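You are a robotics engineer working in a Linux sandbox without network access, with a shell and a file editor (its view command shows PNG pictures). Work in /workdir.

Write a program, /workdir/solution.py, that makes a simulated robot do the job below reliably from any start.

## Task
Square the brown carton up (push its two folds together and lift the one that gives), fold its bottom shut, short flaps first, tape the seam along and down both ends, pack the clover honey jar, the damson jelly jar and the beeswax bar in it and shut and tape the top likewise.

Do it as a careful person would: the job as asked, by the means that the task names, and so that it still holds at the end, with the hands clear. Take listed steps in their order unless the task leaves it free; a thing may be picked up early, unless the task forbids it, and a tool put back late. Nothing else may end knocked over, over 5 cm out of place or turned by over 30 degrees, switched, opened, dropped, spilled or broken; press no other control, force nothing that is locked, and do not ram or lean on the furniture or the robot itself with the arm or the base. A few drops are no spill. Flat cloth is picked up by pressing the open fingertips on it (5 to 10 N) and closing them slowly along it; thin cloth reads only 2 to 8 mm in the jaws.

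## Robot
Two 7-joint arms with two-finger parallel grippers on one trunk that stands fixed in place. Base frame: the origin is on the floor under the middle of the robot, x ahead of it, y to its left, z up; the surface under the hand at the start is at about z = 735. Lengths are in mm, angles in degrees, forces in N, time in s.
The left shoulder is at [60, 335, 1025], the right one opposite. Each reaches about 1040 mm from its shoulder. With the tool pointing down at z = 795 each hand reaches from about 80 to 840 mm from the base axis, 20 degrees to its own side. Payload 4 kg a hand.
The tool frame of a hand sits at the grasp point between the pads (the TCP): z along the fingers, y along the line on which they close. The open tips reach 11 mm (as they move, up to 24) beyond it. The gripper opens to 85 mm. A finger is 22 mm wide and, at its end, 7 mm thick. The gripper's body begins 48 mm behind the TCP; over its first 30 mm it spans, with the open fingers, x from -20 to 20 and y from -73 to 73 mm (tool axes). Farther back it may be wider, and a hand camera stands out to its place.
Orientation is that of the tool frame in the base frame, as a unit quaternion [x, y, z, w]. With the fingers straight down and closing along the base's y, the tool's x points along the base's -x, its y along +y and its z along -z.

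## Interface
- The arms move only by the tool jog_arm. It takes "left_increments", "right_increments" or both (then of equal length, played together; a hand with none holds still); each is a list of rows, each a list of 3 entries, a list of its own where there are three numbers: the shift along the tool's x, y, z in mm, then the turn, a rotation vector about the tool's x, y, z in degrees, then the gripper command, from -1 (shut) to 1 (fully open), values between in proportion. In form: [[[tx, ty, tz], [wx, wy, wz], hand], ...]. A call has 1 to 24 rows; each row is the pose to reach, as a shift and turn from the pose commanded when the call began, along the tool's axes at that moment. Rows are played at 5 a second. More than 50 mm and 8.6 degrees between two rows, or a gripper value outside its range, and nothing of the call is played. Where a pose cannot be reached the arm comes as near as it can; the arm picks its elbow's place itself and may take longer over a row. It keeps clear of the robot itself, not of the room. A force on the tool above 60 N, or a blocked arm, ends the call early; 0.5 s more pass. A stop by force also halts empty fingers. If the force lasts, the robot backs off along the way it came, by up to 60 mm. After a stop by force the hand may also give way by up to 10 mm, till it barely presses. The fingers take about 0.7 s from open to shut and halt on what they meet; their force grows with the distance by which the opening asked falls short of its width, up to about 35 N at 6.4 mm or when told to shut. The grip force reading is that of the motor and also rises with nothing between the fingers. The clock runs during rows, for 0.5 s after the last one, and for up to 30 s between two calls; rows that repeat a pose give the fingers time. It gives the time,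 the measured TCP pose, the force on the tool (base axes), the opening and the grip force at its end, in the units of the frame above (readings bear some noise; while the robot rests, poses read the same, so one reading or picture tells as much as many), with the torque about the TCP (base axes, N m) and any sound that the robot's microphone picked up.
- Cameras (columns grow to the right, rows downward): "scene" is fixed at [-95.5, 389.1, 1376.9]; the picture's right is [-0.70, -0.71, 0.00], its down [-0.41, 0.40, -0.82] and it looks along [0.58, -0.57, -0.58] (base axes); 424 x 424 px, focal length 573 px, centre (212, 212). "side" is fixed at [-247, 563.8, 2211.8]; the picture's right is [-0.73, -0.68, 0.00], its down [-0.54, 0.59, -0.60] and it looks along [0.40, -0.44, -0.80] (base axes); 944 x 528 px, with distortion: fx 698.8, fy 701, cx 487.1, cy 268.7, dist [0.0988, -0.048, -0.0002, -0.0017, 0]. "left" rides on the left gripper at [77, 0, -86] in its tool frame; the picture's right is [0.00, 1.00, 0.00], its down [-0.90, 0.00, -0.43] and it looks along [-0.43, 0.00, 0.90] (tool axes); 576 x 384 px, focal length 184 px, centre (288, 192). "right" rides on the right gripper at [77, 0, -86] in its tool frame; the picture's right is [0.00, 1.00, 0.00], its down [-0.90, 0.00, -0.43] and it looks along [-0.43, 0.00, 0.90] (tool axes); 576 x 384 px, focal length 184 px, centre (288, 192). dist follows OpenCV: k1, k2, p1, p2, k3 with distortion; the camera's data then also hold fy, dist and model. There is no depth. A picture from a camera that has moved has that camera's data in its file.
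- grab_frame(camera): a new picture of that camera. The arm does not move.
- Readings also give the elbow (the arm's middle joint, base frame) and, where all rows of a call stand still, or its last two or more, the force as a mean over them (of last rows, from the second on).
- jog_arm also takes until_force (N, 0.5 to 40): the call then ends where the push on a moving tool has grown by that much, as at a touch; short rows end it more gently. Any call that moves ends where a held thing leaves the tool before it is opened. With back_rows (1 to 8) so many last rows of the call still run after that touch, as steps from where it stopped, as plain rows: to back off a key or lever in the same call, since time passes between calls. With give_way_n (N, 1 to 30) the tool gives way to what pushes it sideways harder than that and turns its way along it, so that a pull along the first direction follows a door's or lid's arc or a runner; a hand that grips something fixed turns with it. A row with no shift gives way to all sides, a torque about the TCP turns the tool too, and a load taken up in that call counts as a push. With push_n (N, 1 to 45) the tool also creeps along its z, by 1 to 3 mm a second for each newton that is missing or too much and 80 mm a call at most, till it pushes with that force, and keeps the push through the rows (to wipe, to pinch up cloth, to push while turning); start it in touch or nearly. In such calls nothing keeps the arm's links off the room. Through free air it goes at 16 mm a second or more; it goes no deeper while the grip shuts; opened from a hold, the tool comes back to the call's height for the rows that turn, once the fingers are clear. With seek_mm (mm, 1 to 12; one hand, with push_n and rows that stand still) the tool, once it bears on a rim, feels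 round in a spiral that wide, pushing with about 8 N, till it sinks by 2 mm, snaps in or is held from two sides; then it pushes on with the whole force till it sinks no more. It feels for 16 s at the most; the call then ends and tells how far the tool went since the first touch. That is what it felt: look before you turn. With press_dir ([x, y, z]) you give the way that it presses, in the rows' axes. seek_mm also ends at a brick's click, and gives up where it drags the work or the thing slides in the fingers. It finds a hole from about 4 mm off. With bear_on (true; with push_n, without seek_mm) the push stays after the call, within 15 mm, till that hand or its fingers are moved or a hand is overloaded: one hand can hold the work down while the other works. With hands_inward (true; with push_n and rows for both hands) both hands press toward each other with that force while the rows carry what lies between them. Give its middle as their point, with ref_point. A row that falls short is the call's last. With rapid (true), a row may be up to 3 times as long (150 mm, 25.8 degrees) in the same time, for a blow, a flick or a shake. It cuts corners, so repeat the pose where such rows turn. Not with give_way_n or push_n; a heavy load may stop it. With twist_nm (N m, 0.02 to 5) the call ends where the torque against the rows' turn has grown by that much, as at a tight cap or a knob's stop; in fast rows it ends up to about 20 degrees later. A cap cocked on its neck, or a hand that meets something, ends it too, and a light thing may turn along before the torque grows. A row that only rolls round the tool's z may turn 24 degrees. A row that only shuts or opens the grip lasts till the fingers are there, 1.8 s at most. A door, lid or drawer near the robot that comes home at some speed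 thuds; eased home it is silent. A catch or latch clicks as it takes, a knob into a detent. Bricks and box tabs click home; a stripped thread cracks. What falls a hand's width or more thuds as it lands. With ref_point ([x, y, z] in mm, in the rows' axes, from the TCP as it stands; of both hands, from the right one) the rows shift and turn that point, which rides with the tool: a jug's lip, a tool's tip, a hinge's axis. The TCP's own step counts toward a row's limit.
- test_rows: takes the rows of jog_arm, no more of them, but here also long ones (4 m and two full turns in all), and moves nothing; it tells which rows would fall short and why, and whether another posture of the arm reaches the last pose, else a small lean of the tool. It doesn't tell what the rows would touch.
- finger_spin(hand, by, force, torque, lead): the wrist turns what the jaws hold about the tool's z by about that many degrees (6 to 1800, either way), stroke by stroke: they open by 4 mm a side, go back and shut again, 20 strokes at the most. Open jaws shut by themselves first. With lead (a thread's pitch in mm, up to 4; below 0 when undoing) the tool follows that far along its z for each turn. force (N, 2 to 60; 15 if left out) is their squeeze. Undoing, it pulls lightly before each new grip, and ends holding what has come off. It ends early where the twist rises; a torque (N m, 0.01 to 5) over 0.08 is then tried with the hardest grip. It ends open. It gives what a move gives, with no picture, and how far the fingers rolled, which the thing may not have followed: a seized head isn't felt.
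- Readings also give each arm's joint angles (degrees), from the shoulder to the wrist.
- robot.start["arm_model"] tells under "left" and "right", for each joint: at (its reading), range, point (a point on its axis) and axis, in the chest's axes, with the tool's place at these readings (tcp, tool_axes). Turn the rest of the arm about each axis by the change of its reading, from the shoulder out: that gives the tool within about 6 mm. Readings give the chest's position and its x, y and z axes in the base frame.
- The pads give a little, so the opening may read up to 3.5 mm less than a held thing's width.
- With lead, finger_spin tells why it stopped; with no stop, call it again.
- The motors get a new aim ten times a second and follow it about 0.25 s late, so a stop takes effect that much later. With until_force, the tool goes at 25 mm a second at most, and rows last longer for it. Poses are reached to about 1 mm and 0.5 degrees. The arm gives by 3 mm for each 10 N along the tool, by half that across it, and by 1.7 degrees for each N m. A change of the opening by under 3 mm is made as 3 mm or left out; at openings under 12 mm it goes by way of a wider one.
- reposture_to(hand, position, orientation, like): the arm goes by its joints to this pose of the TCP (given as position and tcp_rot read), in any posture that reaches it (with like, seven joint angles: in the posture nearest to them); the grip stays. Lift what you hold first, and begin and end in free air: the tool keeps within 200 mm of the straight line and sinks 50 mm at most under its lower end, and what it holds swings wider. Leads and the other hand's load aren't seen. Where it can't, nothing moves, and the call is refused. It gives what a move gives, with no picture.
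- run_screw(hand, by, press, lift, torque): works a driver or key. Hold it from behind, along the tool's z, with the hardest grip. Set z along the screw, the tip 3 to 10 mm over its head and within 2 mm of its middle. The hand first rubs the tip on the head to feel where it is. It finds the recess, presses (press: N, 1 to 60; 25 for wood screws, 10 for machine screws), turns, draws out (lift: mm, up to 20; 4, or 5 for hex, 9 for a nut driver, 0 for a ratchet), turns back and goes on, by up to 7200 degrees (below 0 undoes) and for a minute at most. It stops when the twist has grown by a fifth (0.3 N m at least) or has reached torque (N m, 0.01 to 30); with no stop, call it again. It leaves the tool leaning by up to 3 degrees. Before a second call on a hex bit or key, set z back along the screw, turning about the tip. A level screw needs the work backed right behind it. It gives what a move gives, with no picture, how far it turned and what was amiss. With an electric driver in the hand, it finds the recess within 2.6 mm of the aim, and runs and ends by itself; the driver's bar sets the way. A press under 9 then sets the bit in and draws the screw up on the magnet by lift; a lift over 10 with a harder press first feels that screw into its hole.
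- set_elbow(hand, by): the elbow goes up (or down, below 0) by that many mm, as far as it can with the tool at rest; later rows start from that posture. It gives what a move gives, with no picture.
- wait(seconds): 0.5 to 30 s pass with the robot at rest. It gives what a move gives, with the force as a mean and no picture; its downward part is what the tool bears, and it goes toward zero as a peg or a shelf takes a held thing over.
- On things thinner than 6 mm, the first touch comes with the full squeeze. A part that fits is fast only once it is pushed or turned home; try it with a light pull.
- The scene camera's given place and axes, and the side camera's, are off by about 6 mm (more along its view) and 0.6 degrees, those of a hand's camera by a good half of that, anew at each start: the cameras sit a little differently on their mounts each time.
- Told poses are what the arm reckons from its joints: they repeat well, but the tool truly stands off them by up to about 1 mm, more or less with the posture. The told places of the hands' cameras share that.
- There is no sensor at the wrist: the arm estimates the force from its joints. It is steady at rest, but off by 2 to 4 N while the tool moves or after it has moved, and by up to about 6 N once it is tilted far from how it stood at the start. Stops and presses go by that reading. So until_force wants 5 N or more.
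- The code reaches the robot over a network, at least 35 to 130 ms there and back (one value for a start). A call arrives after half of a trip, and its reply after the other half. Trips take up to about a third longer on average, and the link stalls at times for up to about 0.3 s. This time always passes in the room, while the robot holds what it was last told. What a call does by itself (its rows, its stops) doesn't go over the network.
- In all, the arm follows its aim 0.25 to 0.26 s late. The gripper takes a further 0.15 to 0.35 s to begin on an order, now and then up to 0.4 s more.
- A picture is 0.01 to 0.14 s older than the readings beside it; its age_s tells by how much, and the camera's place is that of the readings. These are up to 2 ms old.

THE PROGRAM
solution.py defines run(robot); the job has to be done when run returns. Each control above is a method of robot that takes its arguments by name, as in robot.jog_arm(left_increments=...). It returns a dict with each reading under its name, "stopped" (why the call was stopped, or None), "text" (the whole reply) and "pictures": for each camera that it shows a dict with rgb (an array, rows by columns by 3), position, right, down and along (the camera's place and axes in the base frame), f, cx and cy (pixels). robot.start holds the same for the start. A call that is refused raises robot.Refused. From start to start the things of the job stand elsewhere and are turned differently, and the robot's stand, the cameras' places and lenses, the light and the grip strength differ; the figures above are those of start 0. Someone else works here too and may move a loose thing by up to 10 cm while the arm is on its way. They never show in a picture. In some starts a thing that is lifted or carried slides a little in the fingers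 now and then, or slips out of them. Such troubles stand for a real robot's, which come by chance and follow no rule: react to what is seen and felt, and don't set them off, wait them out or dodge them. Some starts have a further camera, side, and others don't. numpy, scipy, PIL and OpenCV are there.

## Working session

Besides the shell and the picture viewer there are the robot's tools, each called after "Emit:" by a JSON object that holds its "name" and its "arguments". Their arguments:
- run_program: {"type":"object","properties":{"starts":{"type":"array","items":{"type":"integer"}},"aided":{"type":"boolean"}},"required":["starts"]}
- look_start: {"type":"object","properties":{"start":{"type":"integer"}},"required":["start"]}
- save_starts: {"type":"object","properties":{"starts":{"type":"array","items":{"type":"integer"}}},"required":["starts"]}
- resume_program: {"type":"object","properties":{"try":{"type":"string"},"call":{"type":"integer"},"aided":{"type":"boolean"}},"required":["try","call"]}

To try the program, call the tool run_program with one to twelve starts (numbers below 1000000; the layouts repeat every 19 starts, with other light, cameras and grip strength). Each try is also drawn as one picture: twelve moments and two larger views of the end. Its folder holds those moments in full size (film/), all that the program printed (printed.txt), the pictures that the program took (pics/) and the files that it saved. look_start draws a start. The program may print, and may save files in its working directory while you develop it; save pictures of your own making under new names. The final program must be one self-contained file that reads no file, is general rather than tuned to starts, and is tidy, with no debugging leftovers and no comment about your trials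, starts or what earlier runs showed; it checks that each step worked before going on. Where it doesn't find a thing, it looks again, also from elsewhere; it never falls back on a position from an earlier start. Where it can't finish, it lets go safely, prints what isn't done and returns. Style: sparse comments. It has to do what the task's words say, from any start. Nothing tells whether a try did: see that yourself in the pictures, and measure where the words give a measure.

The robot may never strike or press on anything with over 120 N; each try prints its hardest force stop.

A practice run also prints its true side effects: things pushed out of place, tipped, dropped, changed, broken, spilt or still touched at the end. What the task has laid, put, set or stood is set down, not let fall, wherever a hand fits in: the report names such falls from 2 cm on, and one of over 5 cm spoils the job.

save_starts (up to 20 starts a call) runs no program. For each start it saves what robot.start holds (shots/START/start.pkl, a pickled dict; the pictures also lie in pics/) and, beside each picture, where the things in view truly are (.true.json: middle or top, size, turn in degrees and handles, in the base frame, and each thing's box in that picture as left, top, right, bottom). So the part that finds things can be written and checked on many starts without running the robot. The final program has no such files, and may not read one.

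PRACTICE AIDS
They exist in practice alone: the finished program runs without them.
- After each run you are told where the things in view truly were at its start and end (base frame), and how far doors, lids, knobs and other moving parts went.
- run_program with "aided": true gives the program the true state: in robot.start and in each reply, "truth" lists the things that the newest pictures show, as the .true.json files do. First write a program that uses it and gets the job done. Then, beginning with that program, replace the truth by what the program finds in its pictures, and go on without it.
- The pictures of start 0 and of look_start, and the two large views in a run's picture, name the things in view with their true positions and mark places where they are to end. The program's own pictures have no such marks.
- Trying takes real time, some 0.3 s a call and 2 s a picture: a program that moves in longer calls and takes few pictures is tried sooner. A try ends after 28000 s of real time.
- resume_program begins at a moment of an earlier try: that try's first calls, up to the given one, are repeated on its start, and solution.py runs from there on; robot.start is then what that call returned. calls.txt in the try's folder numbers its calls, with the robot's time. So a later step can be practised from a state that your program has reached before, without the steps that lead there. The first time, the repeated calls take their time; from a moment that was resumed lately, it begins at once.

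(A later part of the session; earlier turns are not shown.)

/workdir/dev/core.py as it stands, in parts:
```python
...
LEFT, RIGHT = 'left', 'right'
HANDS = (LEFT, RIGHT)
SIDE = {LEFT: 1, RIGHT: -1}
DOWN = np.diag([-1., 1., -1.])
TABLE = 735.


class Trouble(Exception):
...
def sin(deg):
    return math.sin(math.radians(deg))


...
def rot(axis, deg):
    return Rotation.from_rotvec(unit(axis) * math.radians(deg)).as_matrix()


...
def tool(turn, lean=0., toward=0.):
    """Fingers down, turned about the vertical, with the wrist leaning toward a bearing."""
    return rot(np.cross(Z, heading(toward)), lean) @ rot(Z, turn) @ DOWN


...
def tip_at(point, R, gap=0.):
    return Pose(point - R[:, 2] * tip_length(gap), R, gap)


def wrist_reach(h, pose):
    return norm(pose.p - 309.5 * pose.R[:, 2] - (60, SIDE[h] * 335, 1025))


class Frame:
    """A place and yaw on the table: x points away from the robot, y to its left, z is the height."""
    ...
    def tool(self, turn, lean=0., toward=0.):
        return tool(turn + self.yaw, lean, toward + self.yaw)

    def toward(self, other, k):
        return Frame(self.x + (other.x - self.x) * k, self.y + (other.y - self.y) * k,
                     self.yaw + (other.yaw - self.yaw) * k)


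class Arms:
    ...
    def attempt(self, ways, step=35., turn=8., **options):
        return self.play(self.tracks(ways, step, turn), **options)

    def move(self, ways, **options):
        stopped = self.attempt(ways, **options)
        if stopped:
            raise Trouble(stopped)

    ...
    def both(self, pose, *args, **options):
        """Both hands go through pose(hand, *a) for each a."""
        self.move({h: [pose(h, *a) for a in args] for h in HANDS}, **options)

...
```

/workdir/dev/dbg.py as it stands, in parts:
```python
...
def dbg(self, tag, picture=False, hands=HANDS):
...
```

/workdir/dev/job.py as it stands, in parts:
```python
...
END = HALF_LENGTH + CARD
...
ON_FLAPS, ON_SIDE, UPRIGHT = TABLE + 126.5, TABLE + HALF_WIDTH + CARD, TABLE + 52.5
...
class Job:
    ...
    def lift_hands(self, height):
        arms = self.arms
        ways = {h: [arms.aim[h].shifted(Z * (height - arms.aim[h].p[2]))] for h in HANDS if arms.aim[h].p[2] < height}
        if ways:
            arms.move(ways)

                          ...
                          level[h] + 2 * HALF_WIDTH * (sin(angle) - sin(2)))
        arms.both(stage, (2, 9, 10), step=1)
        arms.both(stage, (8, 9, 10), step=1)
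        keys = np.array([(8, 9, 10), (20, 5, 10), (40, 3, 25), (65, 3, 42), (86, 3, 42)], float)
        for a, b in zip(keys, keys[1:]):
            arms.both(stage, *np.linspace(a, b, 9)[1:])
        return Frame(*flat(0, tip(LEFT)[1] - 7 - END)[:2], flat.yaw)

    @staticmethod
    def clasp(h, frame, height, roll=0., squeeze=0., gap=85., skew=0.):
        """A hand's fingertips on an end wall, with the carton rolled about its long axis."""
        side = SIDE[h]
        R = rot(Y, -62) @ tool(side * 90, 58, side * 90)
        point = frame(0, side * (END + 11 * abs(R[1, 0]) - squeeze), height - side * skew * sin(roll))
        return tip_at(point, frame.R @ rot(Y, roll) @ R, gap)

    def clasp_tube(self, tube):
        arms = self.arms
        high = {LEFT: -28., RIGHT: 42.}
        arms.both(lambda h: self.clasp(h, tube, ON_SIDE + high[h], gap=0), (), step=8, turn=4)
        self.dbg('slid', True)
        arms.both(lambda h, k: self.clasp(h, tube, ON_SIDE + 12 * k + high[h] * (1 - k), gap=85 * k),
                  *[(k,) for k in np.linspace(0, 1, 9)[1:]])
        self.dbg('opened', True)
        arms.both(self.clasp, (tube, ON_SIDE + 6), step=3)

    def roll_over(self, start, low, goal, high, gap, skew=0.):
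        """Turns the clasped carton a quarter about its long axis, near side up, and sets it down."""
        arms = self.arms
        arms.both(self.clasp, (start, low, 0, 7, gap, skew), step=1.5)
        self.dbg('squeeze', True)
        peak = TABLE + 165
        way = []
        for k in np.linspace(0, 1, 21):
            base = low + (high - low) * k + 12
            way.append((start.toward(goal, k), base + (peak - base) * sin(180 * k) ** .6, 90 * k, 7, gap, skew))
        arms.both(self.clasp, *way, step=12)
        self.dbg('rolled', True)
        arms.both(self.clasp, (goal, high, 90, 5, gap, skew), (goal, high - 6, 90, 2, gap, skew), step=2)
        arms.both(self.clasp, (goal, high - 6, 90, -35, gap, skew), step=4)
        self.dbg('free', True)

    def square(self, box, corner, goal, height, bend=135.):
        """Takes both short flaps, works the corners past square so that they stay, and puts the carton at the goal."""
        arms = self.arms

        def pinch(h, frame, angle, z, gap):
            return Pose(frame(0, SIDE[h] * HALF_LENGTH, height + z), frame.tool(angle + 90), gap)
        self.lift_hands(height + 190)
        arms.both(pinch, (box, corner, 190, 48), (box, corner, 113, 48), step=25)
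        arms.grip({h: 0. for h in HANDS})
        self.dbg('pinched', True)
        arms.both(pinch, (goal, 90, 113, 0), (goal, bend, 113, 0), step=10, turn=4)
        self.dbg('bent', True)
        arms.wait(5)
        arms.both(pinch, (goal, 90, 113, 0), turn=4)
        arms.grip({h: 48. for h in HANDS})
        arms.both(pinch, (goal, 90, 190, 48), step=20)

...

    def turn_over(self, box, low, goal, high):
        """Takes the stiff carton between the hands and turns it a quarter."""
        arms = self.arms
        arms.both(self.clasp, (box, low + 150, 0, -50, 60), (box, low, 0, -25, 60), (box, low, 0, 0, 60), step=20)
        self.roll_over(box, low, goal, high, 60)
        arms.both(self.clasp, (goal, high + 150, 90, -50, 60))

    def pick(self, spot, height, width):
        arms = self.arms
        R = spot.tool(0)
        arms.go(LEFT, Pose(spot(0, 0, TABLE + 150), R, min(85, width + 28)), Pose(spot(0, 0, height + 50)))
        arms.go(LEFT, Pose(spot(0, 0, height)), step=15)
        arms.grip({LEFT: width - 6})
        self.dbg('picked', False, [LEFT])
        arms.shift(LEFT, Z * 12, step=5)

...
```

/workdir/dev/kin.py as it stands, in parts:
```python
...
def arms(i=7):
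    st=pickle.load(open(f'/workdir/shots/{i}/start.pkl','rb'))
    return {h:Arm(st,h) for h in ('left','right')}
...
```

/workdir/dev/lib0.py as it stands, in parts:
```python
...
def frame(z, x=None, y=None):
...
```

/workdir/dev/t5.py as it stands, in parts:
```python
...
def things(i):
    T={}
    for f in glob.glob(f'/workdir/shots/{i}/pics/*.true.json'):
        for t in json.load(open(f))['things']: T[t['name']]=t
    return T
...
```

```bash
cd /workdir; cat dev/dbg.py dev/r1.py dev/r2.py dev/mk.sh dev/mont.py dev/vt.py dev/t5.py
```

```text
import pickle
np.set_printoptions(precision=1, suppress=True, linewidth=200)


def truth(reply):
    return {x['name']: x for x in reply.get('truth') or []}


def snap(self, cam, name=None):
    r = self.arms.robot.grab_frame(camera=cam)
    p = r['pictures'][cam]
    if name:
        cv2.imwrite(f'{name}.png', p['rgb'][:, :, ::-1])
        pickle.dump(dict(pic=p, truth=r.get('truth'), last={k: v for k, v in self.arms.reading.items() if k != 'pictures'}), open(f'{name}.pkl', 'wb'))
    return truth(r)


def dbg(self, tag, picture=False, hands=HANDS):
    a = self.arms
    self.count = getattr(self, 'count', 0) + 1
    print(f"[{tag}] t={a.reading['clock']}", a.sounds[getattr(self, 'told', 0):] or '')
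    self.told = len(a.sounds)
    for h in hands:
        print('  ', h[0], a.position(h), 'lag', a.lag(h), 'F', a.force(h), 'T', a.torque(h), a.gap(h), ' '.join(f'{q:.0f}' for q in a.reading[h + '_joint angles']))
    if picture:
        T = snap(self, picture if isinstance(picture, str) else 'scene', f'd{self.count:02d}_' + tag.split()[0])
        out = [''.join(w[0] for w in k.split()[2:]) + f"={t['now']}" for k, t in sorted(T.items()) if 'now' in t and not k.endswith(('back wall', 'right wall'))]
        if 'brown carton left wall' in T and 'brown carton right wall' in T:
            b, _ = box_from_truth(T); out += [f'| box {b.x:.0f} {b.y:.0f} {b.yaw:.1f}']
        else: out += [f"| {k.split()[-1] if k != 'brown carton' else 'F'} {t['centre']} {t.get('yaw', '')} {t.get('tilt', '')}" for k, t in T.items() if k in ('brown carton', 'brown carton left wall', 'brown carton right wall')]
        print('   ST', *out)
        return T


_note = Arms.note
def note(self, reply):
    _note(self, reply)
    extra = [l[:170] for l in reply['text'].split('\n') if l and not l.startswith(('clock', 'left_', 'right_', 'chest', 'left joints', 'right joints', 'heard', 'stops so far', 'stopped in row'))]
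    if extra: print('   NOTE', extra)
Arms.note = note
Job.dbg, Job.snap = dbg, snap


def box_from_truth(T):
    l, r = (np.array(T[f'brown carton {k} wall']['centre']) for k in ('left', 'right'))
    return Frame(*(l + r)[:2] / 2, wrap(bearing(l - r) - 90, 180)), T['brown carton left wall']['now']


def run(robot):
    j = Job(robot); a = j.arms
    T = truth(robot.start); c = T['brown carton']
    flat = Frame(*c['centre'][:2], c['yaw'] + 90)
    goal = Frame(460, -100, 0)
    j.drag_flat([flat.toward(goal, k) for k in np.linspace(0, 1, 6)])
    a.both(lambda h: a.aim[h].shifted(Z * 60), ())
    tube = j.open_tube(goal)
    j.clasp_tube(tube)
    j.roll_over(tube, ON_SIDE + 6, Frame(460, -190, 10), ON_FLAPS)
    box, corner = box_from_truth(j.snap('side'))
    goal = Frame(460, -200, 25)
    j.square(box, corner, goal, ON_FLAPS)
    j.dbg('squared', True)
    j.fold_short_flaps(goal, ON_FLAPS)
    j.dbg('short', True)
    j.fold_long_flaps(goal, ON_FLAPS)
    j.dbg('folded', True)


def run(robot):
    j = Job(robot); a = j.arms
    box = Frame(459, -200, 25)
    gun = Frame(444, -513, 5)
    stand = j.handy(gun)
    a.move({RIGHT: [j.gun_grip(gun, 0, 290)], LEFT: [Pose(box(0, 150, 1080), box.tool(90, 30, 90), 85)]})
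    j.turn_gun(gun, stand)
    j.take_gun(stand)
    j.tape(box, ON_FLAPS)
    j.return_gun(stand)
    j.dbg('done', True)
    mid = Frame(460, -170, 15)
    j.turn_over(box, ON_FLAPS, mid, ON_SIDE)
    j.turn_over(mid, ON_SIDE, box, UPRIGHT)
    j.dbg('upright', True)
#!/bin/bash
cd /workdir/dev; cat "$@" > /workdir/solution.py; python -m py_compile /workdir/solution.py
import sys, glob, cv2, numpy as np, os
run = sorted(glob.glob('/workdir/runs/*'))[-1] if sys.argv[1]=='-' else glob.glob('/workdir/runs/'+sys.argv[1]+'*')[0]
cols=int(sys.argv[2]); w=int(sys.argv[3])
fs=[]
for a in sys.argv[4:]: fs+=sorted(glob.glob(f'{run}/{a}.png'), key=(lambda f: f) if '/' in a else os.path.getmtime)
ims=[]
for f in fs:
    im=cv2.imread(f)
    if im.shape[1]==944: im=im[40:460,250:720]
    im=cv2.resize(im,(w,int(im.shape[0]*w/im.shape[1])),interpolation=cv2.INTER_CUBIC if w>im.shape[1] else cv2.INTER_AREA)
    cv2.putText(im,os.path.basename(f)[:-4],(4,16),0,.55,(0,255,255),2); ims.append(im)
rows=[]
for i in range(0,len(ims),cols):
    r=ims[i:i+cols]; h=max(x.shape[0] for x in r)
    r=[np.pad(x,((0,h-x.shape[0]),(0,0),(0,0))) for x in r]; r+= [np.zeros_like(r[0])]*(cols-len(r))
    rows.append(np.hstack(r))
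cv2.imwrite('/workdir/v/a.png',np.vstack(rows)); print(run,len(ims))
import numpy as np, cv2, pickle, json
from lib0 import *
def project(pic, P):
    d = np.asarray(P, float) - pic['position']
    x, y, z = d @ pic['right'], d @ pic['down'], d @ pic['along']
    x, y = x / z, y / z
    if 'dist' in pic:
        k1,k2,p1,p2,k3 = pic['dist']; r2 = x*x+y*y; f = 1+k1*r2+k2*r2**2+k3*r2**3
        x, y = x*f+2*p1*x*y+p2*(r2+2*x*x), y*f+p1*(r2+2*y*y)+2*p2*x*y
    return np.stack([pic['cx'] + pic['f'] * x, pic['cy'] + pic.get('fy', pic['f']) * y], -1) - 0.5
def ray(pic, uv):
    uv = np.asarray(uv, float) + .5
    return pic['along'] + ((uv[..., :1] - pic['cx']) / pic['f']) * pic['right'] + ((uv[..., 1:] - pic['cy']) / pic['f']) * pic['down']
def rect(pic, o, ux, uy, xr, yr, res=0.5, grid=20):
    xs = np.arange(xr[0], xr[1], res); ys = np.arange(yr[1], yr[0], -res)
    P = np.asarray(o,float) + xs[None, :, None] * ux + ys[:, None, None] * uy
    uv = project(pic, P).astype(np.float32)
    im = cv2.remap(np.ascontiguousarray(pic['rgb'][:, :, ::-1]), uv[..., 0], uv[..., 1], cv2.INTER_CUBIC)
    if grid:
        for x in range(int(np.ceil(xr[0]/grid))*grid, int(xr[1]), grid):
            cv2.putText(im, str(x), (int((x-xr[0])/res)-10, 10), 0, .35, (0,255,255), 1)
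            for y in range(int(np.ceil(yr[0]/grid))*grid, int(yr[1]), grid):
                cv2.circle(im, (int((x-xr[0])/res), int((yr[1]-y)/res)), 1, (0,255,0), -1)
        for y in range(int(np.ceil(yr[0]/grid))*grid, int(yr[1]), grid):
            cv2.putText(im, str(y), (0, int((yr[1]-y)/res)+4), 0, .35, (0,255,255), 1)
    return im
def load(p): return pickle.load(open(p,'rb'))
import json,glob,numpy as np,cv2,math
def things(i):
    T={}
    for f in glob.glob(f'/workdir/shots/{i}/pics/*.true.json'):
        for t in json.load(open(f))['things']: T[t['name']]=t
    return T
if __name__=='__main__':
  ims=[]
  for i in range(19):
    T=things(i); im=np.full((240,350,3),255,np.uint8); S=.25
    P=lambda x,y:(int((500-y)*S),int((960-x)*S))
    for x in range(0,1000,100): cv2.line(im,P(x,500),P(x,-900),(225,225,225) if x%500 else (170,170,170))
    for y in range(-900,600,100): cv2.line(im,P(0,y),P(960,y),(225,225,225) if y%500 else (170,170,170))
    def box(t,x0,x1,y0,y1,col):
        a=math.radians(t['yaw']); c=t['centre']
        cv2.polylines(im,[np.array([P(c[0]+x*math.cos(a)-y*math.sin(a),c[1]+x*math.sin(a)+y*math.cos(a)) for x,y in((x0,y0),(x1,y0),(x1,y1),(x0,y1))])],True,col,1)
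    box(T['brown carton'],-110,260,-127,127,(0,90,160)); box(T['brown carton'],-110,110,-50,50,(0,90,160))
    box(T['carton leaflet'],-210,210,-96,96,(0,0,0))
    if any('gun' in k for k in T):
        g=[T[k] for k in T if 'gun' in k][0]; box(g,-152,-21,-27,-5,(0,0,255)); box(g,-16,92,-43,65,(0,0,255)); box(g,128,154,-63,-37,(0,0,255))
    for k,col in(('clover honey jar',(255,0,0)),('damson jelly jar',(160,0,160))): cv2.circle(im,P(*T[k]['centre'][:2]),int(27*S),col,1)
    box(T['beeswax bar'],-42,42,-21,21,(0,170,170))
    for y in (335,-335): cv2.circle(im,P(60,y),11,(0,0,0),-1)
    cv2.putText(im,str(i),(3,18),0,.6,(0,0,0),2); cv2.rectangle(im,(0,0),(349,239),(0,0,0)); ims.append(im)
    L=T['carton leaflet']; print(i,'carton',T['brown carton']['centre'][:2],T['brown carton']['yaw'],'leaf',L['centre'][:2],L['yaw'],'gun',[(T[k]['centre'][:2],T[k]['yaw']) for k in T if 'gun' in k],[k for k in T if 'gun' in k])
  ims.append(ims[0]*0)
  cv2.imwrite('/workdir/v/a.png',np.vstack([np.hstack(ims[k:k+4]) for k in range(0,20,4)]))
```

```bash
cd /workdir/dev; python t5.py >/dev/null; cp ../v/a.png ../v/layouts.png; python t7.py >/dev/null 2>&1; cat t7.py; cat kinlib.py | head -120; cat /workdir/shots/0/pics/000_side.true.json | head -c 3000
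```

```text
import sys,pickle,glob; sys.path.insert(0,'.')
from t5 import things
from vt import *
ims=[]
for i in range(19):
    T=things(i)
    if i>15: print(i,{k:(T[k]['centre'][:2],T[k].get('yaw')) for k in T if 'flap' not in k and 'wall' not in k and 'inside' not in k})
    S=pickle.load(open(f'/workdir/shots/{i}/start.pkl','rb'))
    out=[]
    for h,yr in (('left',(-170,560)),('right',(-900,-170))):
        p=S['pictures'][h]
        for k in ('position','right','down','along'): p[k]=np.array(p[k])
        out.append(rect(p,[0,0,735],-Y,X,(-yr[1],-yr[0]),(120,900),res=4.4,grid=0))
    im=np.hstack(out)
    for x in (200,400,600,800):
        for y in range(-800,600,200): cv2.circle(im,(int((560-y)/4.4),int((900-x)/4.4)),1,(0,255,0) if y else (0,0,255),-1)
    cv2.putText(im,str(i),(3,16),0,.6,(0,255,255),2); ims.append(im)
ims.append(ims[0]*0)
cv2.imwrite('/workdir/v/a.png',np.vstack([np.hstack(ims[k:k+4]) for k in range(0,20,4)]))
def skew(a): return np.array([[0,-a[2],a[1]],[a[2],0,-a[0]],[-a[1],a[0],0.]])
class Arm:
    def __init__(s, start, h):
        m = start['arm_model'][h]
        o = np.array(start['chest position']); A = np.array(start['chest axes']).T
        s.q0 = np.array(m['at']); s.lim = np.array(m['range'])
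        s.pt = np.array(m['point']) @ A.T + o
        ax = np.array(m['axis']) @ A.T; s.ax = ax/np.linalg.norm(ax,axis=1)[:,None]
        s.K = [skew(a) for a in s.ax]; s.K2=[k@k for k in s.K]
        s.p = A @ np.array(m['tcp']) + o
        s.R = Rot.from_matrix(A @ np.array(m['tool_axes']).T).as_matrix()
    def fk(s, q):
        R = np.eye(3); t = np.zeros(3); pts = []; axs = []
        for i, d in enumerate(np.radians(np.asarray(q) - s.q0)):
            pts.append(R @ s.pt[i] + t); axs.append(R @ s.ax[i])
            Ri = np.eye(3) + math.sin(d) * s.K[i] + (1 - math.cos(d)) * s.K2[i]
            t = t + R @ (s.pt[i] - Ri @ s.pt[i]); R = R @ Ri
        return R @ s.p + t, R @ s.R, np.array(pts), np.array(axs)
    def ik(s, p, R, q, it=60, pref=None, margin=2):
        q = np.array(q, float)
        for k in range(it):
            pc, Rc, pts, axs = s.fk(q)
            e = np.r_[(p - pc) / 300, Rot.from_matrix(R @ Rc.T).as_rotvec()]
            if np.linalg.norm(e) < 1e-3 and (pref is None or k>20): break
            J = np.vstack([np.cross(axs, pc - pts).T / 300, axs.T])
            free=np.ones(7)
            for _ in range(3):
                Jf=J*free
                Ji = Jf.T @ np.linalg.inv(Jf @ Jf.T + 1e-3 * np.eye(6))
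                dq = Ji @ e
                if pref is not None and k<it-8: dq += free*((np.eye(7) - Ji @ Jf) @ (np.radians(pref - q) * .15*free))
                dq = np.degrees(dq); dq *= min(1, 20 / (np.abs(dq).max() + 1e-9))
                bad=((q+dq<s.lim[:,0]+margin)&(q<=s.lim[:,0]+margin+1e-6))|((q+dq>s.lim[:,1]-margin)&(q>=s.lim[:,1]-margin-1e-6))
                if not (bad&(free>0)).any(): break
                free[bad]=0
            q = np.clip(q + dq, s.lim[:, 0] + margin, s.lim[:, 1] - margin)
        pc, Rc, pts, axs = s.fk(q)
        return q, np.linalg.norm(p - pc) + 5 * math.degrees(Rot.from_matrix(R @ Rc.T).magnitude())
    def all_ik(s, p, R, n=30, seed=0):
        rng=np.random.default_rng(seed); out=[]
        for i in range(n):
            q=s.q0 if i==0 else rng.uniform(s.lim[:,0]*.7,s.lim[:,1]*.7)
            q,e=s.ik(p,R,q)
            if e<2: out.append(q)
        return out
{"time_s": 0.0, "things": [{"name": "brown carton", "centre": [499.0, -106.0, 737.0], "size": [220.0, 101.0, 4.0], "yaw": -100.0, "tilt": 0, "foot_top_z": [735.0, 738.0], "box": [405, 306, 479, 339]}, {"name": "clover honey jar", "centre": [410.0, 66.0, 768.0], "size": [54.0, 54.0, 66.0], "yaw": 76.0, "tilt": 0, "foot_top_z": [735.0, 801.0], "box": [415, 345, 440, 377]}, {"name": "brown carton inside", "top": [455.0, -98.0, 813.0], "size": [208.0, 138.0], "yaw": -100.0}, {"name": "damson jelly jar", "centre": [304.0, 23.0, 768.0], "size": [54.0, 54.0, 66.0], "yaw": 44.0, "tilt": 0, "foot_top_z": [735.0, 801.0], "box": [461, 359, 485, 393]}, {"name": "beeswax bar", "centre": [659.0, 30.0, 747.0], "size": [85.0, 42.0, 24.0], "yaw": 131.0, "tilt": 0, "foot_top_z": [735.0, 759.0], "box": [362, 285, 371, 300]}, {"name": "brown carton back wall", "centre": [473.0, -254.0, 746.0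], "moves": "turns", "axis": [-0.98, 0.17, 0.0], "pivot": [454.0, -362.0, 744.0], "now": 178.0, "shut_open": [90.0, 0.0], "box": [453, 240, 544, 306]}, {"name": "brown carton back top flap", "centre": [560.0, -269.0, 746.0], "handles": [[590.0, -274.0, 746.0]], "moves": "turns", "axis": [0.17, 0.98, 0.0], "pivot": [523.0, -262.0, 746.0], "now": 0.0, "shut_open": [90.0, 0.0], "box": [438, 223, 519, 278]}, {"name": "brown carton back bottom flap", "centre": [385.0, -238.0, 746.0], "handles": [[350.0, -268.0, 746.0]], "moves": "turns", "axis": [-0.17, -0.98, 0.0], "pivot": [423.0, -245.0, 746.0], "now": 0.0, "shut_open": [90.0, 0.0], "box": [478, 264, 562, 325]}, {"name": "brown carton right bottom flap", "centre": [383.0, -273.0, 739.0], "handles": [[358.0, -245.0, 739.0]], "moves": "turns", "axis": [0.17, 0.98, -0.03], "pivot": [421.0, -280.0, 739.0], "now": -0.0, "shut_open": [90.0, 0.0]}, {"name": "carton leaflet", "centre": [738.0, -299.0, 868.0], "size": [420.0, 193.0, 265.0], "yaw": -90.0, "tilt": 0, "foot_top_z": [735.0, 1000.0], "box": [378, 100, 515, 276]}, {"name": "brown carton front top flap", "centre": [586.0, -121.0, 737.0], "handles": [[616.0, -127.0, 737.0]], "moves": "turns", "axis": [-0.17, -0.98, 0.0], "pivot": [549.0, -115.0, 737.0], "now": 0.0, "shut_open": [90.0, 0.0], "box": [395, 262, 454, 311]}, {"name": "brown carton left wall", "centre": [505.0, -71.0, 743.0], "moves": "turns", "axis": [-0.98, 0.17, 0.0], "pivot": [492.0, -145.0, 744.0], "now": 2.0, "shut_open": [90.0, 0.0], "box": [405, 281, 476, 338]}, {"name": "brown carton left top flap", "centre": [589.0, -86.0, 743.0], "handles": [[618.0, -91.0, 743.0]], "moves": "turns", "axis": [0.17, 0.98, -0.03], "pivot": [551.0, -80.0, 743.0], "now": 0.0, "shut_open": [90.0, 0.0], "box": [394, 262, 453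, 311]}, {"name": "brown carton front bottom flap", "centre": [411.0, -90.0, 737.0], "handles": [[388.0, -50.0, 737.0]], "moves": "turns", "axis": [0.17, 0.98, 0.0], "pivot": [449.0, -97.0, 737.0], "now": 0.0, "shut_open": [90.0, 0.0], "box": [430, 307, 517, 360]}, {"name": "brown carton left bottom flap", "centreTraceback (most recent call last):
  File "/workdir/dev/t5.py", line 18, in <module>
    box(T['carton leaflet'],-210,210,-96,96,(0,0,0))
        ~^^^^^^^^^^^^^^^^^^
KeyError: 'carton leaflet'
```

View /workdir/start0/pics/000_side.png

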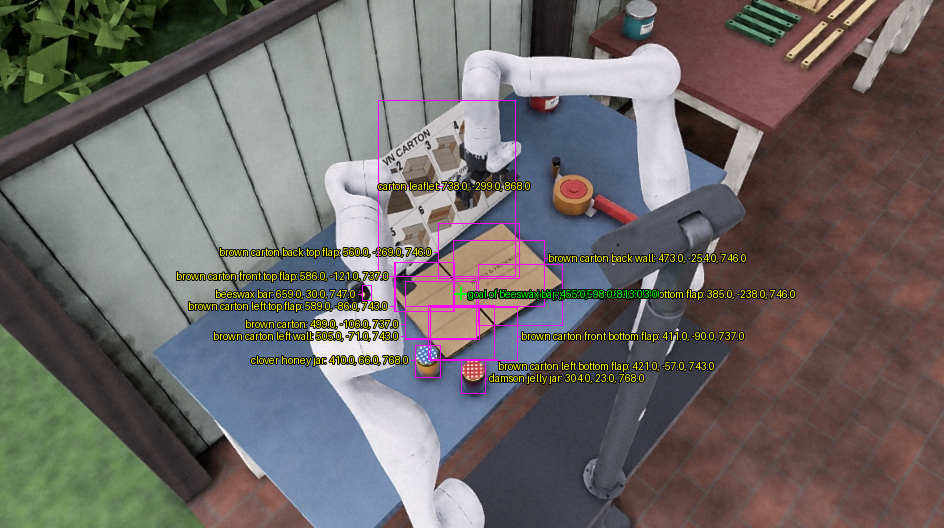

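```bash
cd /workdir/dev; python - <<'E'
import re
s=open('job.py').read()
s=s.replace("R = rot(Y, -62) @","R = rot(Y, -72) @")
s=s.replace("""        arms.both(self.clasp, (box, low + 150, 0, -50, 60), (box, low, 0, -25, 60), (box, low, 0, 0, 60), step=20)
        self.roll_over(box, low, goal, high, 60)
        arms.both(self.clasp, (goal, high + 150, 90, -50, 60))
""","""        arms.both(self.clasp, (box, low + 150, 50, -30, 60), (box, low + 20, 50, -25, 60), (box, low, 0, -20, 60), step=20)
        arms.both(self.clasp, (box, low, 0, 0, 60), step=5)
        self.roll_over(box, low, goal, high, 60)
""")
open('job.py','w').write(s)
E
cat > r5.py <<'E'


def run(robot):
    j = Job(robot); a = j.arms
    box = Frame(460, -200, 26)
    j.dbg('begin', True)
    j.lift_hands(1020)
    mid = Frame(460, -190, 15)
    j.turn_over(box, ON_FLAPS - 72, mid, ON_SIDE)
    T = j.dbg('side', True)
    a.both(j.clasp, (mid, ON_SIDE, 0, -20, 60), step=20)
    a.both(j.clasp, (mid, ON_SIDE, 0, 0, 60), step=5)
    box = Frame(460, -200, 25)
    j.roll_over(mid, ON_SIDE, box, UPRIGHT, 60)
    a.both(j.clasp, (box, UPRIGHT + 220, 90, -35, 60))
    j.dbg('upright', True)
E
sed -i 's/ON_FLAPS - 72/ON_FLAPS/' r5.py
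./mk.sh core.py job.py dbg.py r5.py; python -c "
from t5 import things
T=things(7)
for k in T:
    if 'flap' not in k and 'wall' not in k: print(k,T[k])"
```

```text
brown carton {'name': 'brown carton', 'centre': [412.0, -151.0, 737.0], 'size': [220.0, 101.0, 4.0], 'yaw': -90.0, 'tilt': 0, 'foot_top_z': [735.0, 738.0], 'box': [182, 111, 195, 159]}
clover honey jar {'name': 'clover honey jar', 'centre': [482.0, 173.0, 768.0], 'size': [54.0, 54.0, 66.0], 'yaw': -95.0, 'tilt': 0, 'foot_top_z': [735.0, 801.0], 'box': [272, 156, 297, 187]}
brown carton inside {'name': 'brown carton inside', 'top': [367.0, -151.0, 813.0], 'size': [208.0, 138.0], 'yaw': -90.0}
damson jelly jar {'name': 'damson jelly jar', 'centre': [558.0, 68.0, 768.0], 'size': [54.0, 54.0, 66.0], 'yaw': 1.0, 'tilt': 0, 'foot_top_z': [735.0, 801.0], 'box': [227, 186, 255, 217]}
beeswax bar {'name': 'beeswax bar', 'centre': [346.0, 61.0, 747.0], 'size': [85.0, 42.0, 24.0], 'yaw': 84.0, 'tilt': 0, 'foot_top_z': [735.0, 759.0], 'box': [206, 89, 252, 117]}
red tape gun {'name': 'red tape gun', 'centre': [444.0, -513.0, 764.0], 'size': [307.0, 125.0, 58.0], 'yaw': 5.0, 'tilt': 0, 'foot_top_z': [735.0, 793.0], 'handles': [[352.0, -538.0, 764.0]], 'box': [0, 145, 28, 214]}
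carton leaflet {'name': 'carton leaflet', 'centre': [759.0, -200.0, 868.0], 'size': [420.0, 193.0, 265.0], 'yaw': -90.0, 'tilt': 0, 'foot_top_z': [735.0, 1000.0], 'box': [0, 228, 236, 378]}
```

Emit:
{"name": "resume_program", "arguments": {"try": "033_start7", "call": 101, "aided": true}}

```text
start 7: the program crashed; ended at 259 s after 4 calls; force stops 0; side effects: none; picture: runs/034_start7/film.png
truly, at the start (base frame, mm): brown carton middle [412.0, -151.0, 737.0], turned -90.0 degrees; clover honey jar middle [482.0, 173.0, 768.0], turned -95.0 degrees; brown carton inside top [367.0, -151.0, 813.0], turned -90.0 degrees; damson jelly jar middle [558.0, 68.0, 768.0], turned 1.0 degrees; beeswax bar middle [346.0, 61.0, 747.0], turned 84.0 degrees; brown carton back top flap middle [500.0, -302.0, 746.0], turned to 0.0 degrees (shut 90.0, open 0.0); brown carton back wall middle [411.0, -301.0, 746.0], turned to 178.0 degrees (shut 90.0, open 0.0); brown carton back bottom flap middle [322.0, -300.0, 746.0], turned to 0.0 degrees (shut 90.0, open 0.0); brown carton front top flap middle [501.0, -152.0, 737.0], turned to 0.0 degrees (shut 90.0, open 0.0); brown carton left top flap middle [497.0, -117.0, 743.0], turned to 0.0 degrees (shut 90.0, open 0.0); brown carton left wall middle [412.0, -116.0, 743.0], turned to 2.0 degrees (shut 90.0, open 0.0); red tape gun middle [444.0, -513.0, 764.0], turned 5.0 degrees; brown carton front bottom flap middle [323.0, -150.0, 737.0], turned to 0.0 degrees (shut 90.0, open 0.0); brown carton left bottom flap middle [327.0, -115.0, 743.0], turned to 0.0 degrees (shut 90.0, open 0.0); carton leaflet middle [759.0, -200.0, 868.0], turned -90.0 degrees
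truly, at the end (base frame, mm): brown carton middle [390.0, -232.0, 861.0], turned -64.0 degrees; clover honey jar middle [482.0, 173.0, 768.0], turned -95.0 degrees; brown carton inside top [459.0, -198.0, 906.0], turned -64.0 degrees; damson jelly jar middle [558.0, 68.0, 768.0], turned 1.0 degrees; beeswax bar middle [346.0, 63.0, 747.0], turned 85.0 degrees; brown carton left wall middle [411.0, -99.0, 861.0], turned to 88.3 degrees (shut 90.0, open 0.0); brown carton right wall middle [509.0, -300.0, 861.0], turned to 88.3 degrees (shut 90.0, open 0.0); brown carton left bottom flap middle [427.0, -134.0, 908.0], turned to 90.0 degrees (shut 90.0, open 0.0); brown carton right bottom flap middle [493.0, -266.0, 908.0], turned to 90.0 degrees (shut 90.0, open 0.0); brown carton right top flap middle [509.0, -301.0, 777.0], turned to 0.1 degrees (shut 90.0, open 0.0); brown carton left top flap middle [411.0, -99.0, 777.0], turned to 0.0 degrees (shut 90.0, open 0.0); brown carton front bottom flap middle [424.0, -215.0, 912.0], turned to 90.2 degrees (shut 90.0, open 0.0); brown carton back bottom flap middle [496.0, -185.0, 912.0], turned to 90.3 degrees (shut 90.0, open 0.0); brown carton back wall middle [530.0, -168.0, 861.0], turned to 91.7 degrees (shut 90.0, open 0.0); brown carton front top flap middle [391.0, -232.0, 773.0], turned to 1.0 degrees (shut 90.0, open 0.0); brown carton back top flap middle [529.0, -168.0, 773.0], turned to 1.2 degrees (shut 90.0, open 0.0)
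truly, parts that move: brown carton back top flap turns from 90 (shut) to 0 (open) degrees: 0 at the start, 0 to 1.2 on the way, 1.2 at the end; brown carton back wall turns from 90 (shut) to 0 (open) degrees: 178 at the start, 91.6 to 178 on the way, 91.7 at the end; brown carton back bottom flap turns from 90 (shut) to 0 (open) degrees: 0 at the start, 0 to 90.3 on the way, 90.3 at the end; brown carton front top flap turns from 90 (shut) to 0 (open) degrees: 0 at the start, 0 to 1.1 on the way, 1 at the end; brown carton left top flap turns from 90 (shut) to 0 (open) degrees: 0 at the start, 0 to 0 on the way, 0 at the end; brown carton left wall turns from 90 (shut) to 0 (open) degrees: 2 at the start, 2 to 88.4 on the way, 88.3 at the end; brown carton front bottom flap turns from 90 (shut) to 0 (open) degrees: 0 at the start, 0 to 90.3 on the way, 90.2 at the end; brown carton left bottom flap turns from 90 (shut) to 0 (open) degrees: 0 at the start, 0 to 90 on the way, 90 at the end
[begin] t=248.9 
   l [ 409.4   51.9 1133.1] lag [0. 0. 0.] F [-2.6  1.   0.6] T [-0.1 -0.3  0.2] 0.0 -14 11 -55 86 0 69 26
   r [ 408.1 -545.9  884.3] lag [0. 0. 0.] F [ 1.8 -0.3 -0.9] T [-0.   0.5  0.2] 54.8 -108 50 -68 131 20 8 53
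   ST bbf=90.3 fbf=90.2 ftf=1.0 lbf=90.0 ltf=0.0 lw=88.3 rbf=90.0 rtf=0.1 | box 460 -200 26.0
   NOTE ['left hand out of reach, approached as far as the arm can: row 13 (row 13: joint 4 at its end (1 is at the shoulder); short by 4.0 mm and 6.0 degrees)']
Traceback (most recent call last):
  File "solution.py", line 571, in run
    j.turn_over(box, ON_FLAPS, mid, ON_SIDE)
    ~~~~~~~~~~~^^^^^^^^^^^^^^^^^^^^^^^^^^^^^
  File "solution.py", line 485, in turn_over
    arms.both(self.clasp, (box, low + 150, 50, -30, 60), (box, low + 20, 50, -25, 60), (box, low, 0, -20, 60), step=20)
    ~~~~~~~~~^^^^^^^^^^^^^^^^^^^^^^^^^^^^^^^^^^^^^^^^^^^^^^^^^^^^^^^^^^^^^^^^^^^^^^^^^^^^^^^^^^^^^^^^^^^^^^^^^^^^^^^^^^
  File "solution.py", line 217, in both
    self.move({h: [pose(h, *a) for a in args] for h in HANDS}, **options)
    ~~~~~~~~~^^^^^^^^^^^^^^^^^^^^^^^^^^^^^^^^^^^^^^^^^^^^^^^^^^^^^^^^^^^^
  File "solution.py", line 210, in move
    raise Trouble(stopped)
<run_path>.Trouble: the left hand is out of reach
```

```bash
cd /workdir/dev; cat > t9.py <<'E'
exec(open('core.py').read()); exec(open('job.py').read())
def clasp(h, frame, height, roll=0., squeeze=0., gap=85., alpha=62, lean=58):
    side = SIDE[h]
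    R = rot(Y, -alpha) @ tool(side * 90, lean, side * 90)
    point = frame(0, side * (END + 11 * abs(R[1, 0]) - squeeze), height)
    return tip_at(point, frame.R @ rot(Y, roll) @ R, gap)
for cx in (405,445,470):
  for cy,yaw in ((-205,25),(-230,25),(-205,15),(-205,0),(-95-110,0),(-230,20)):
    print(cx,cy,yaw,[[round(wrist_reach(h,clasp(h,Frame(cx,cy,yaw),z,0,-18,60,al))) for h in HANDS for z in (ON_FLAPS,ON_SIDE)] for al in (50,62,72)])
E
python t9.py; cat t6.py | head -60
```

```text
405 -205 25 [[231, 246, 504, 512], [244, 264, 499, 509], [258, 282, 500, 513]]
405 -230 25 [[255, 268, 520, 527], [268, 286, 515, 525], [281, 303, 516, 528]]
405 -205 15 [[211, 227, 449, 457], [215, 238, 443, 454], [226, 252, 443, 458]]
405 -205 0 [[251, 265, 359, 369], [242, 262, 354, 368], [244, 269, 355, 373]]
405 -205 0 [[251, 265, 359, 369], [242, 262, 354, 368], [244, 269, 355, 373]]
405 -230 20 [[239, 254, 493, 501], [248, 268, 489, 499], [260, 284, 489, 502]]
445 -205 25 [[242, 257, 537, 543], [252, 272, 531, 540], [264, 288, 530, 542]]
445 -230 25 [[265, 278, 551, 558], [275, 293, 546, 555], [287, 308, 545, 557]]
445 -205 15 [[234, 249, 478, 486], [235, 255, 471, 482], [242, 267, 471, 484]]
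445 -205 0 [[285, 298, 384, 394], [275, 293, 377, 390], [275, 297, 377, 393]]
445 -205 0 [[285, 298, 384, 394], [275, 293, 377, 390], [275, 297, 377, 393]]
445 -230 20 [[255, 268, 523, 530], [260, 279, 517, 527], [270, 293, 517, 529]]
470 -205 25 [[252, 266, 557, 564], [260, 279, 551, 560], [271, 294, 550, 561]]
470 -230 25 [[274, 287, 571, 578], [282, 300, 565, 574], [293, 314, 565, 576]]
470 -205 15 [[250, 265, 498, 505], [249, 269, 490, 500], [255, 279, 489, 502]]
470 -205 0 [[308, 319, 401, 410], [296, 313, 393, 405], [295, 316, 392, 408]]
470 -205 0 [[308, 319, 401, 410], [296, 313, 393, 405], [295, 316, 392, 408]]
470 -230 20 [[267, 280, 543, 550], [271, 289, 536, 546], [279, 301, 535, 547]]
from vt import *
ims=[]
for i in range(19):
    st=load(f'/workdir/shots/{i}/start.pkl'); P=st['pictures']
    xs=np.arange(900,100,-4.); ys=np.arange(550,-850,-4.)
    G=np.stack(np.broadcast_arrays(xs[:,None],ys[None,:],740.),-1)
    out=np.zeros(G.shape[:2]+(3,),np.uint8); best=np.full(G.shape[:2],-1e9)
    for cam in ('left','right'):
        p=P[cam]; uv=project(p,G).astype(np.float32)
        im=cv2.remap(np.ascontiguousarray(p['rgb'][:,:,::-1]),uv[...,0],uv[...,1],cv2.INTER_LINEAR)
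        ok=(uv[...,0]>0)&(uv[...,0]<575)&(uv[...,1]>0)&(uv[...,1]<383)&((G-p['position'])@p['along']>0)
        sc=-np.abs(G[...,1]-p['position'][1])-1000*(uv[...,1]>225+np.abs(uv[...,0]-288)*.3)
        m=ok&(sc>best); out[m]=im[m]; best[m]=sc[m]
    for x in range(200,900,100):
        for y in range(-800,600,100): cv2.circle(out,(int((550-y)/4),int((900-x)/4)),1 if (x==500 or y==0) else 0,(0,255,0),-1)
    cv2.putText(out,str(i),(3,18),0,.6,(0,255,255),2); ims.append(out)
    print(i,np.round(st['left_position']),np.round(st['right_position']),np.round(st['chest position']),np.round(st['arm_model']['left']['point'][1]))
ims.append(ims[0]*0)
cv2.imwrite('/workdir/v/a.png',np.vstack([np.hstack(ims[k:k+4]) for k in range(0,20,4)]))
```

```bash
cd /workdir/dev; python - <<'E'
s=open('job.py').read()
a=s.index("    @staticmethod\n    def clasp(")
b=s.index("    def square(")
s=s[:a]+'''    @staticmethod
    def clasp(h, frame, height, roll=0., squeeze=0., gap=85., lean=58., skew=0.):
        """A hand's fingertips on an end wall, with the carton rolled about its long axis."""
        side = SIDE[h]
        R = rot(Y, roll - 72) @ tool(side * 90, lean, side * 90)
        point = frame(0, side * (END + 11 * abs(R[1, 0]) - squeeze), height - side * skew * sin(roll))
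        return tip_at(point, frame.R @ R, gap)

    def clasp_tube(self, tube):
        arms = self.arms
        high = {LEFT: -28., RIGHT: 42.}
        arms.both(lambda h: self.clasp(h, tube, ON_SIDE + high[h], gap=0), (), step=8, turn=4)
        self.dbg('slid', True)
        arms.both(lambda h, k: self.clasp(h, tube, ON_SIDE + 12 * k + high[h] * (1 - k), gap=85 * k),
                  *[(k,) for k in np.linspace(0, 1, 9)[1:]])
        self.dbg('opened', True)
        arms.both(self.clasp, (tube, ON_SIDE + 6), step=3)

    def roll_over(self, start, low, goal, high, gap=60., lean=52., skew=0.):
        """Turns the clasped carton a quarter about its long axis, near side up, and sets it down."""
        arms = self.arms

        def hand(h, frame, z, roll, squeeze):
            return self.clasp(h, frame, z, roll, squeeze, gap, lean, skew)
        arms.both(hand, (start, low, 0, 7), step=1.5)
        self.dbg('squeeze', True)
        peak = TABLE + 165
        way = []
        for k in np.linspace(0, 1, 21):
            base = low + (high - low) * k + 12
            way.append((start.toward(goal, k), base + (peak - base) * sin(180 * k) ** .6, 90 * k, 7))
        arms.both(hand, *way, step=12)
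        self.dbg('rolled', True)
        arms.both(hand, (goal, high, 90, 5), (goal, high - 6, 90, 2), step=2)
        arms.both(hand, (goal, high - 6, 90, -25), step=4)
        self.dbg('free', True)

'''+s[b:]
a=s.index("    def turn_over(")
b=s.index("    def pick(")
s=s[:a]+'''    def turn_over(self, box, low, goal, high):
        """Takes the stiff carton between the hands and turns it a quarter."""
        arms = self.arms
        arms.both(self.clasp, *[(box, low, roll, -22, 60, 48) for roll in (72, 48, 24, 0)], step=20)
        arms.both(self.clasp, (box, low, 0, 0, 60, 52), step=5)
        self.roll_over(box, low, goal, high)

'''+s[b:]
open('job.py','w').write(s)
E
cat > r5.py <<'E'


def run(robot):
    j = Job(robot); a = j.arms
    box = Frame(460, -200, 26)
    j.dbg('begin', True)
    j.lift_hands(1020)
    mid = Frame(460, -250, 12)
    a.both(j.clasp, (box, ON_FLAPS + 150, 72, -30, 60, 40))
    j.turn_over(box, ON_FLAPS, mid, ON_SIDE)
    box = Frame(460, -205, 25)
    j.turn_over(mid, ON_SIDE, box, UPRIGHT)
    a.both(j.clasp, (box, UPRIGHT + 220, 72, -35, 60, 40))
    j.dbg('upright', True)
E
./mk.sh core.py job.py dbg.py r5.py
```

```text
(no output)
```

Emit:
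{"name": "resume_program", "arguments": {"try": "033_start7", "call": 101, "aided": true}}

```text
start 7: the program crashed; ended at 273 s after 10 calls; force stops 0; side effects: porch carton right is still touched; porch carton left is still touched; picture: runs/035_start7/film.png
truly, at the start (base frame, mm): brown carton middle [412.0, -151.0, 737.0], turned -90.0 degrees; clover honey jar middle [482.0, 173.0, 768.0], turned -95.0 degrees; brown carton inside top [367.0, -151.0, 813.0], turned -90.0 degrees; damson jelly jar middle [558.0, 68.0, 768.0], turned 1.0 degrees; beeswax bar middle [346.0, 61.0, 747.0], turned 84.0 degrees; brown carton back top flap middle [500.0, -302.0, 746.0], turned to 0.0 degrees (shut 90.0, open 0.0); brown carton back wall middle [411.0, -301.0, 746.0], turned to 178.0 degrees (shut 90.0, open 0.0); brown carton back bottom flap middle [322.0, -300.0, 746.0], turned to 0.0 degrees (shut 90.0, open 0.0); brown carton front top flap middle [501.0, -152.0, 737.0], turned to 0.0 degrees (shut 90.0, open 0.0); brown carton left top flap middle [497.0, -117.0, 743.0], turned to 0.0 degrees (shut 90.0, open 0.0); brown carton left wall middle [412.0, -116.0, 743.0], turned to 2.0 degrees (shut 90.0, open 0.0); red tape gun middle [444.0, -513.0, 764.0], turned 5.0 degrees; brown carton front bottom flap middle [323.0, -150.0, 737.0], turned to 0.0 degrees (shut 90.0, open 0.0); brown carton left bottom flap middle [327.0, -115.0, 743.0], turned to 0.0 degrees (shut 90.0, open 0.0); carton leaflet middle [759.0, -200.0, 868.0], turned -90.0 degrees
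truly, at the end (base frame, mm): brown carton middle [460.0, -249.0, 890.0], turned -78.0 degrees; clover honey jar middle [482.0, 173.0, 768.0], turned -95.0 degrees; damson jelly jar middle [558.0, 68.0, 768.0], turned 1.0 degrees; beeswax bar middle [346.0, 63.0, 747.0], turned 85.0 degrees; brown carton right wall middle [484.0, -360.0, 814.0], turned to 88.3 degrees (shut 90.0, open 0.0); brown carton left wall middle [436.0, -141.0, 813.0], turned to 88.3 degrees (shut 90.0, open 0.0); brown carton left bottom flap middle [490.0, -169.0, 815.0], turned to 90.0 degrees (shut 90.0, open 0.0); brown carton right bottom flap middle [521.0, -313.0, 813.0], turned to 90.0 degrees (shut 90.0, open 0.0); brown carton right top flap middle [401.0, -378.0, 814.0], turned to 0.1 degrees (shut 90.0, open 0.0); brown carton left top flap middle [353.0, -160.0, 813.0], turned to 0.0 degrees (shut 90.0, open 0.0); red tape gun middle [447.0, -518.0, 764.0], turned 14.0 degrees; brown carton front bottom flap middle [509.0, -238.0, 852.0], turned to 90.2 degrees (shut 90.0, open 0.0); brown carton back bottom flap middle [510.0, -242.0, 775.0], turned to 90.3 degrees (shut 90.0, open 0.0); brown carton back wall middle [460.0, -253.0, 737.0], turned to 91.7 degrees (shut 90.0, open 0.0); brown carton front top flap middle [373.0, -268.0, 890.0], turned to 0.7 degrees (shut 90.0, open 0.0); brown carton back top flap middle [374.0, -272.0, 738.0], turned to 1.2 degrees (shut 90.0, open 0.0)
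truly, parts that move: brown carton back top flap turns from 90 (shut) to 0 (open) degrees: 0 at the start, 0 to 1.2 on the way, 1.2 at the end; brown carton back wall turns from 90 (shut) to 0 (open) degrees: 178 at the start, 91.7 to 178 on the way, 91.7 at the end; brown carton back bottom flap turns from 90 (shut) to 0 (open) degrees: 0 at the start, 0 to 90.3 on the way, 90.3 at the end; brown carton front top flap turns from 90 (shut) to 0 (open) degrees: 0 at the start, 0 to 1 on the way, 0.7 at the end; brown carton left top flap turns from 90 (shut) to 0 (open) degrees: 0 at the start, 0 to 0 on the way, 0 at the end; brown carton left wall turns from 90 (shut) to 0 (open) degrees: 2 at the start, 2 to 88.4 on the way, 88.3 at the end; brown carton front bottom flap turns from 90 (shut) to 0 (open) degrees: 0 at the start, 0 to 90.2 on the way, 90.2 at the end; brown carton left bottom flap turns from 90 (shut) to 0 (open) degrees: 0 at the start, 0 to 90 on the way, 90 at the end
[begin] t=248.9 
   l [ 409.4   51.9 1133.1] lag [0. 0. 0.] F [-2.6  1.   0.6] T [-0.1 -0.3  0.2] 0.0 -14 11 -55 86 0 69 26
   r [ 408.1 -545.9  884.3] lag [0. 0. 0.] F [ 1.8 -0.3 -0.9] T [-0.   0.5  0.2] 54.8 -108 50 -68 131 20 8 53
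   ST bbf=90.3 fbf=90.2 ftf=1.0 lbf=90.0 ltf=0.0 lw=88.3 rbf=90.0 rtf=0.1 | box 460 -200 26.0
[squeeze] t=263.3 
   l [392.4 -85.6 865. ] lag [-1.5  4.1 -0.1] F [-12.9  15.8   0. ] T [-0.3 -0.4  0. ] 61.0 76 62 -2 134 -49 -91 65
   r [ 510.  -327.8  865.7] lag [ 3.8 -7.8  0.6] F [  4.3 -12.2  -2.9] T [0.1 0.5 0. ] 60.7 -75 112 -97 94 38 65 151
   ST bbf=90.3 btf=1.2 fbf=90.2 ftf=0.7 lbf=90.0 ltf=0.0 lw=88.4 rbf=90.0 rtf=0.1 | box 462 -202 26.2
[rolled] t=268.9 
   l [ 436.6 -118.8  836.1] lag [-0.3  5.1 -0.4] F [-6.5 15.7  0.4] T [-0.1 -0.3  0.5] 61.0 -8 68 -60 108 31 3 23
   r [ 491.6 -382.3  836.1] lag [ 1.4 -7.7 -0.4] F [  0.6 -11.6  -2.8] T [0.1 0.3 0. ] 60.7 -54 82 -70 68 23 92 88
   ST bbf=90.3 btf=1.2 fbf=90.2 ftf=0.7 lbf=90.0 ltf=0.0 lw=88.4 rbf=90.0 rtf=0.1 | box 460 -252 12.1
Traceback (most recent call last):
  File "solution.py", line 575, in run
    j.turn_over(box, ON_FLAPS, mid, ON_SIDE)
    ~~~~~~~~~~~^^^^^^^^^^^^^^^^^^^^^^^^^^^^^
  File "solution.py", line 490, in turn_over
    self.roll_over(box, low, goal, high)
    ~~~~~~~~~~~~~~^^^^^^^^^^^^^^^^^^^^^^
  File "solution.py", line 335, in roll_over
    arms.both(hand, (goal, high, 90, 5), (goal, high - 6, 90, 2), step=2)
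    ~~~~~~~~~^^^^^^^^^^^^^^^^^^^^^^^^^^^^^^^^^^^^^^^^^^^^^^^^^^^^^^^^^^^^
  File "solution.py", line 217, in both
    self.move({h: [pose(h, *a) for a in args] for h in HANDS}, **options)
    ~~~~~~~~~^^^^^^^^^^^^^^^^^^^^^^^^^^^^^^^^^^^^^^^^^^^^^^^^^^^^^^^^^^^^
  File "solution.py", line 210, in move
    raise Trouble(stopped)
<run_path>.Trouble: stopped in row 11 (left hand): the held thing left the tool; the commanded pose is now the measured one
```

```bash
cd /workdir/dev; python - <<'E'
s=open('core.py').read()
s=s.replace('''    def move(self, ways, **options):
        stopped = self.attempt(ways, **options)
        if stopped:
''','''    def move(self, ways, letting_go=False, **options):
        stopped = self.attempt(ways, **options)
        for _ in range(2 * letting_go):
            if stopped and LOST in stopped:
                stopped = self.attempt({h: way[-1:] for h, way in ways.items()}, **options)
        if stopped:
''')
s=s.replace("TABLE = 735.\n","TABLE = 735.\nLOST = 'left the tool'\n")
open('core.py','w').write(s)
s=open('job.py').read()
s=s.replace('''        arms.both(hand, (goal, high, 90, 5), (goal, high - 6, 90, 2), step=2)
        arms.both(hand, (goal, high - 6, 90, -25), step=4)
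''','''        arms.both(hand, (goal, high, 90, 6), (goal, high - 5, 90, 2), step=2, letting_go=True)
        arms.both(hand, (goal, high - 5, 90, -22), step=4, letting_go=True)
''')
open('job.py','w').write(s)
E
./mk.sh core.py job.py dbg.py r5.py
```

```text
(no output)
```

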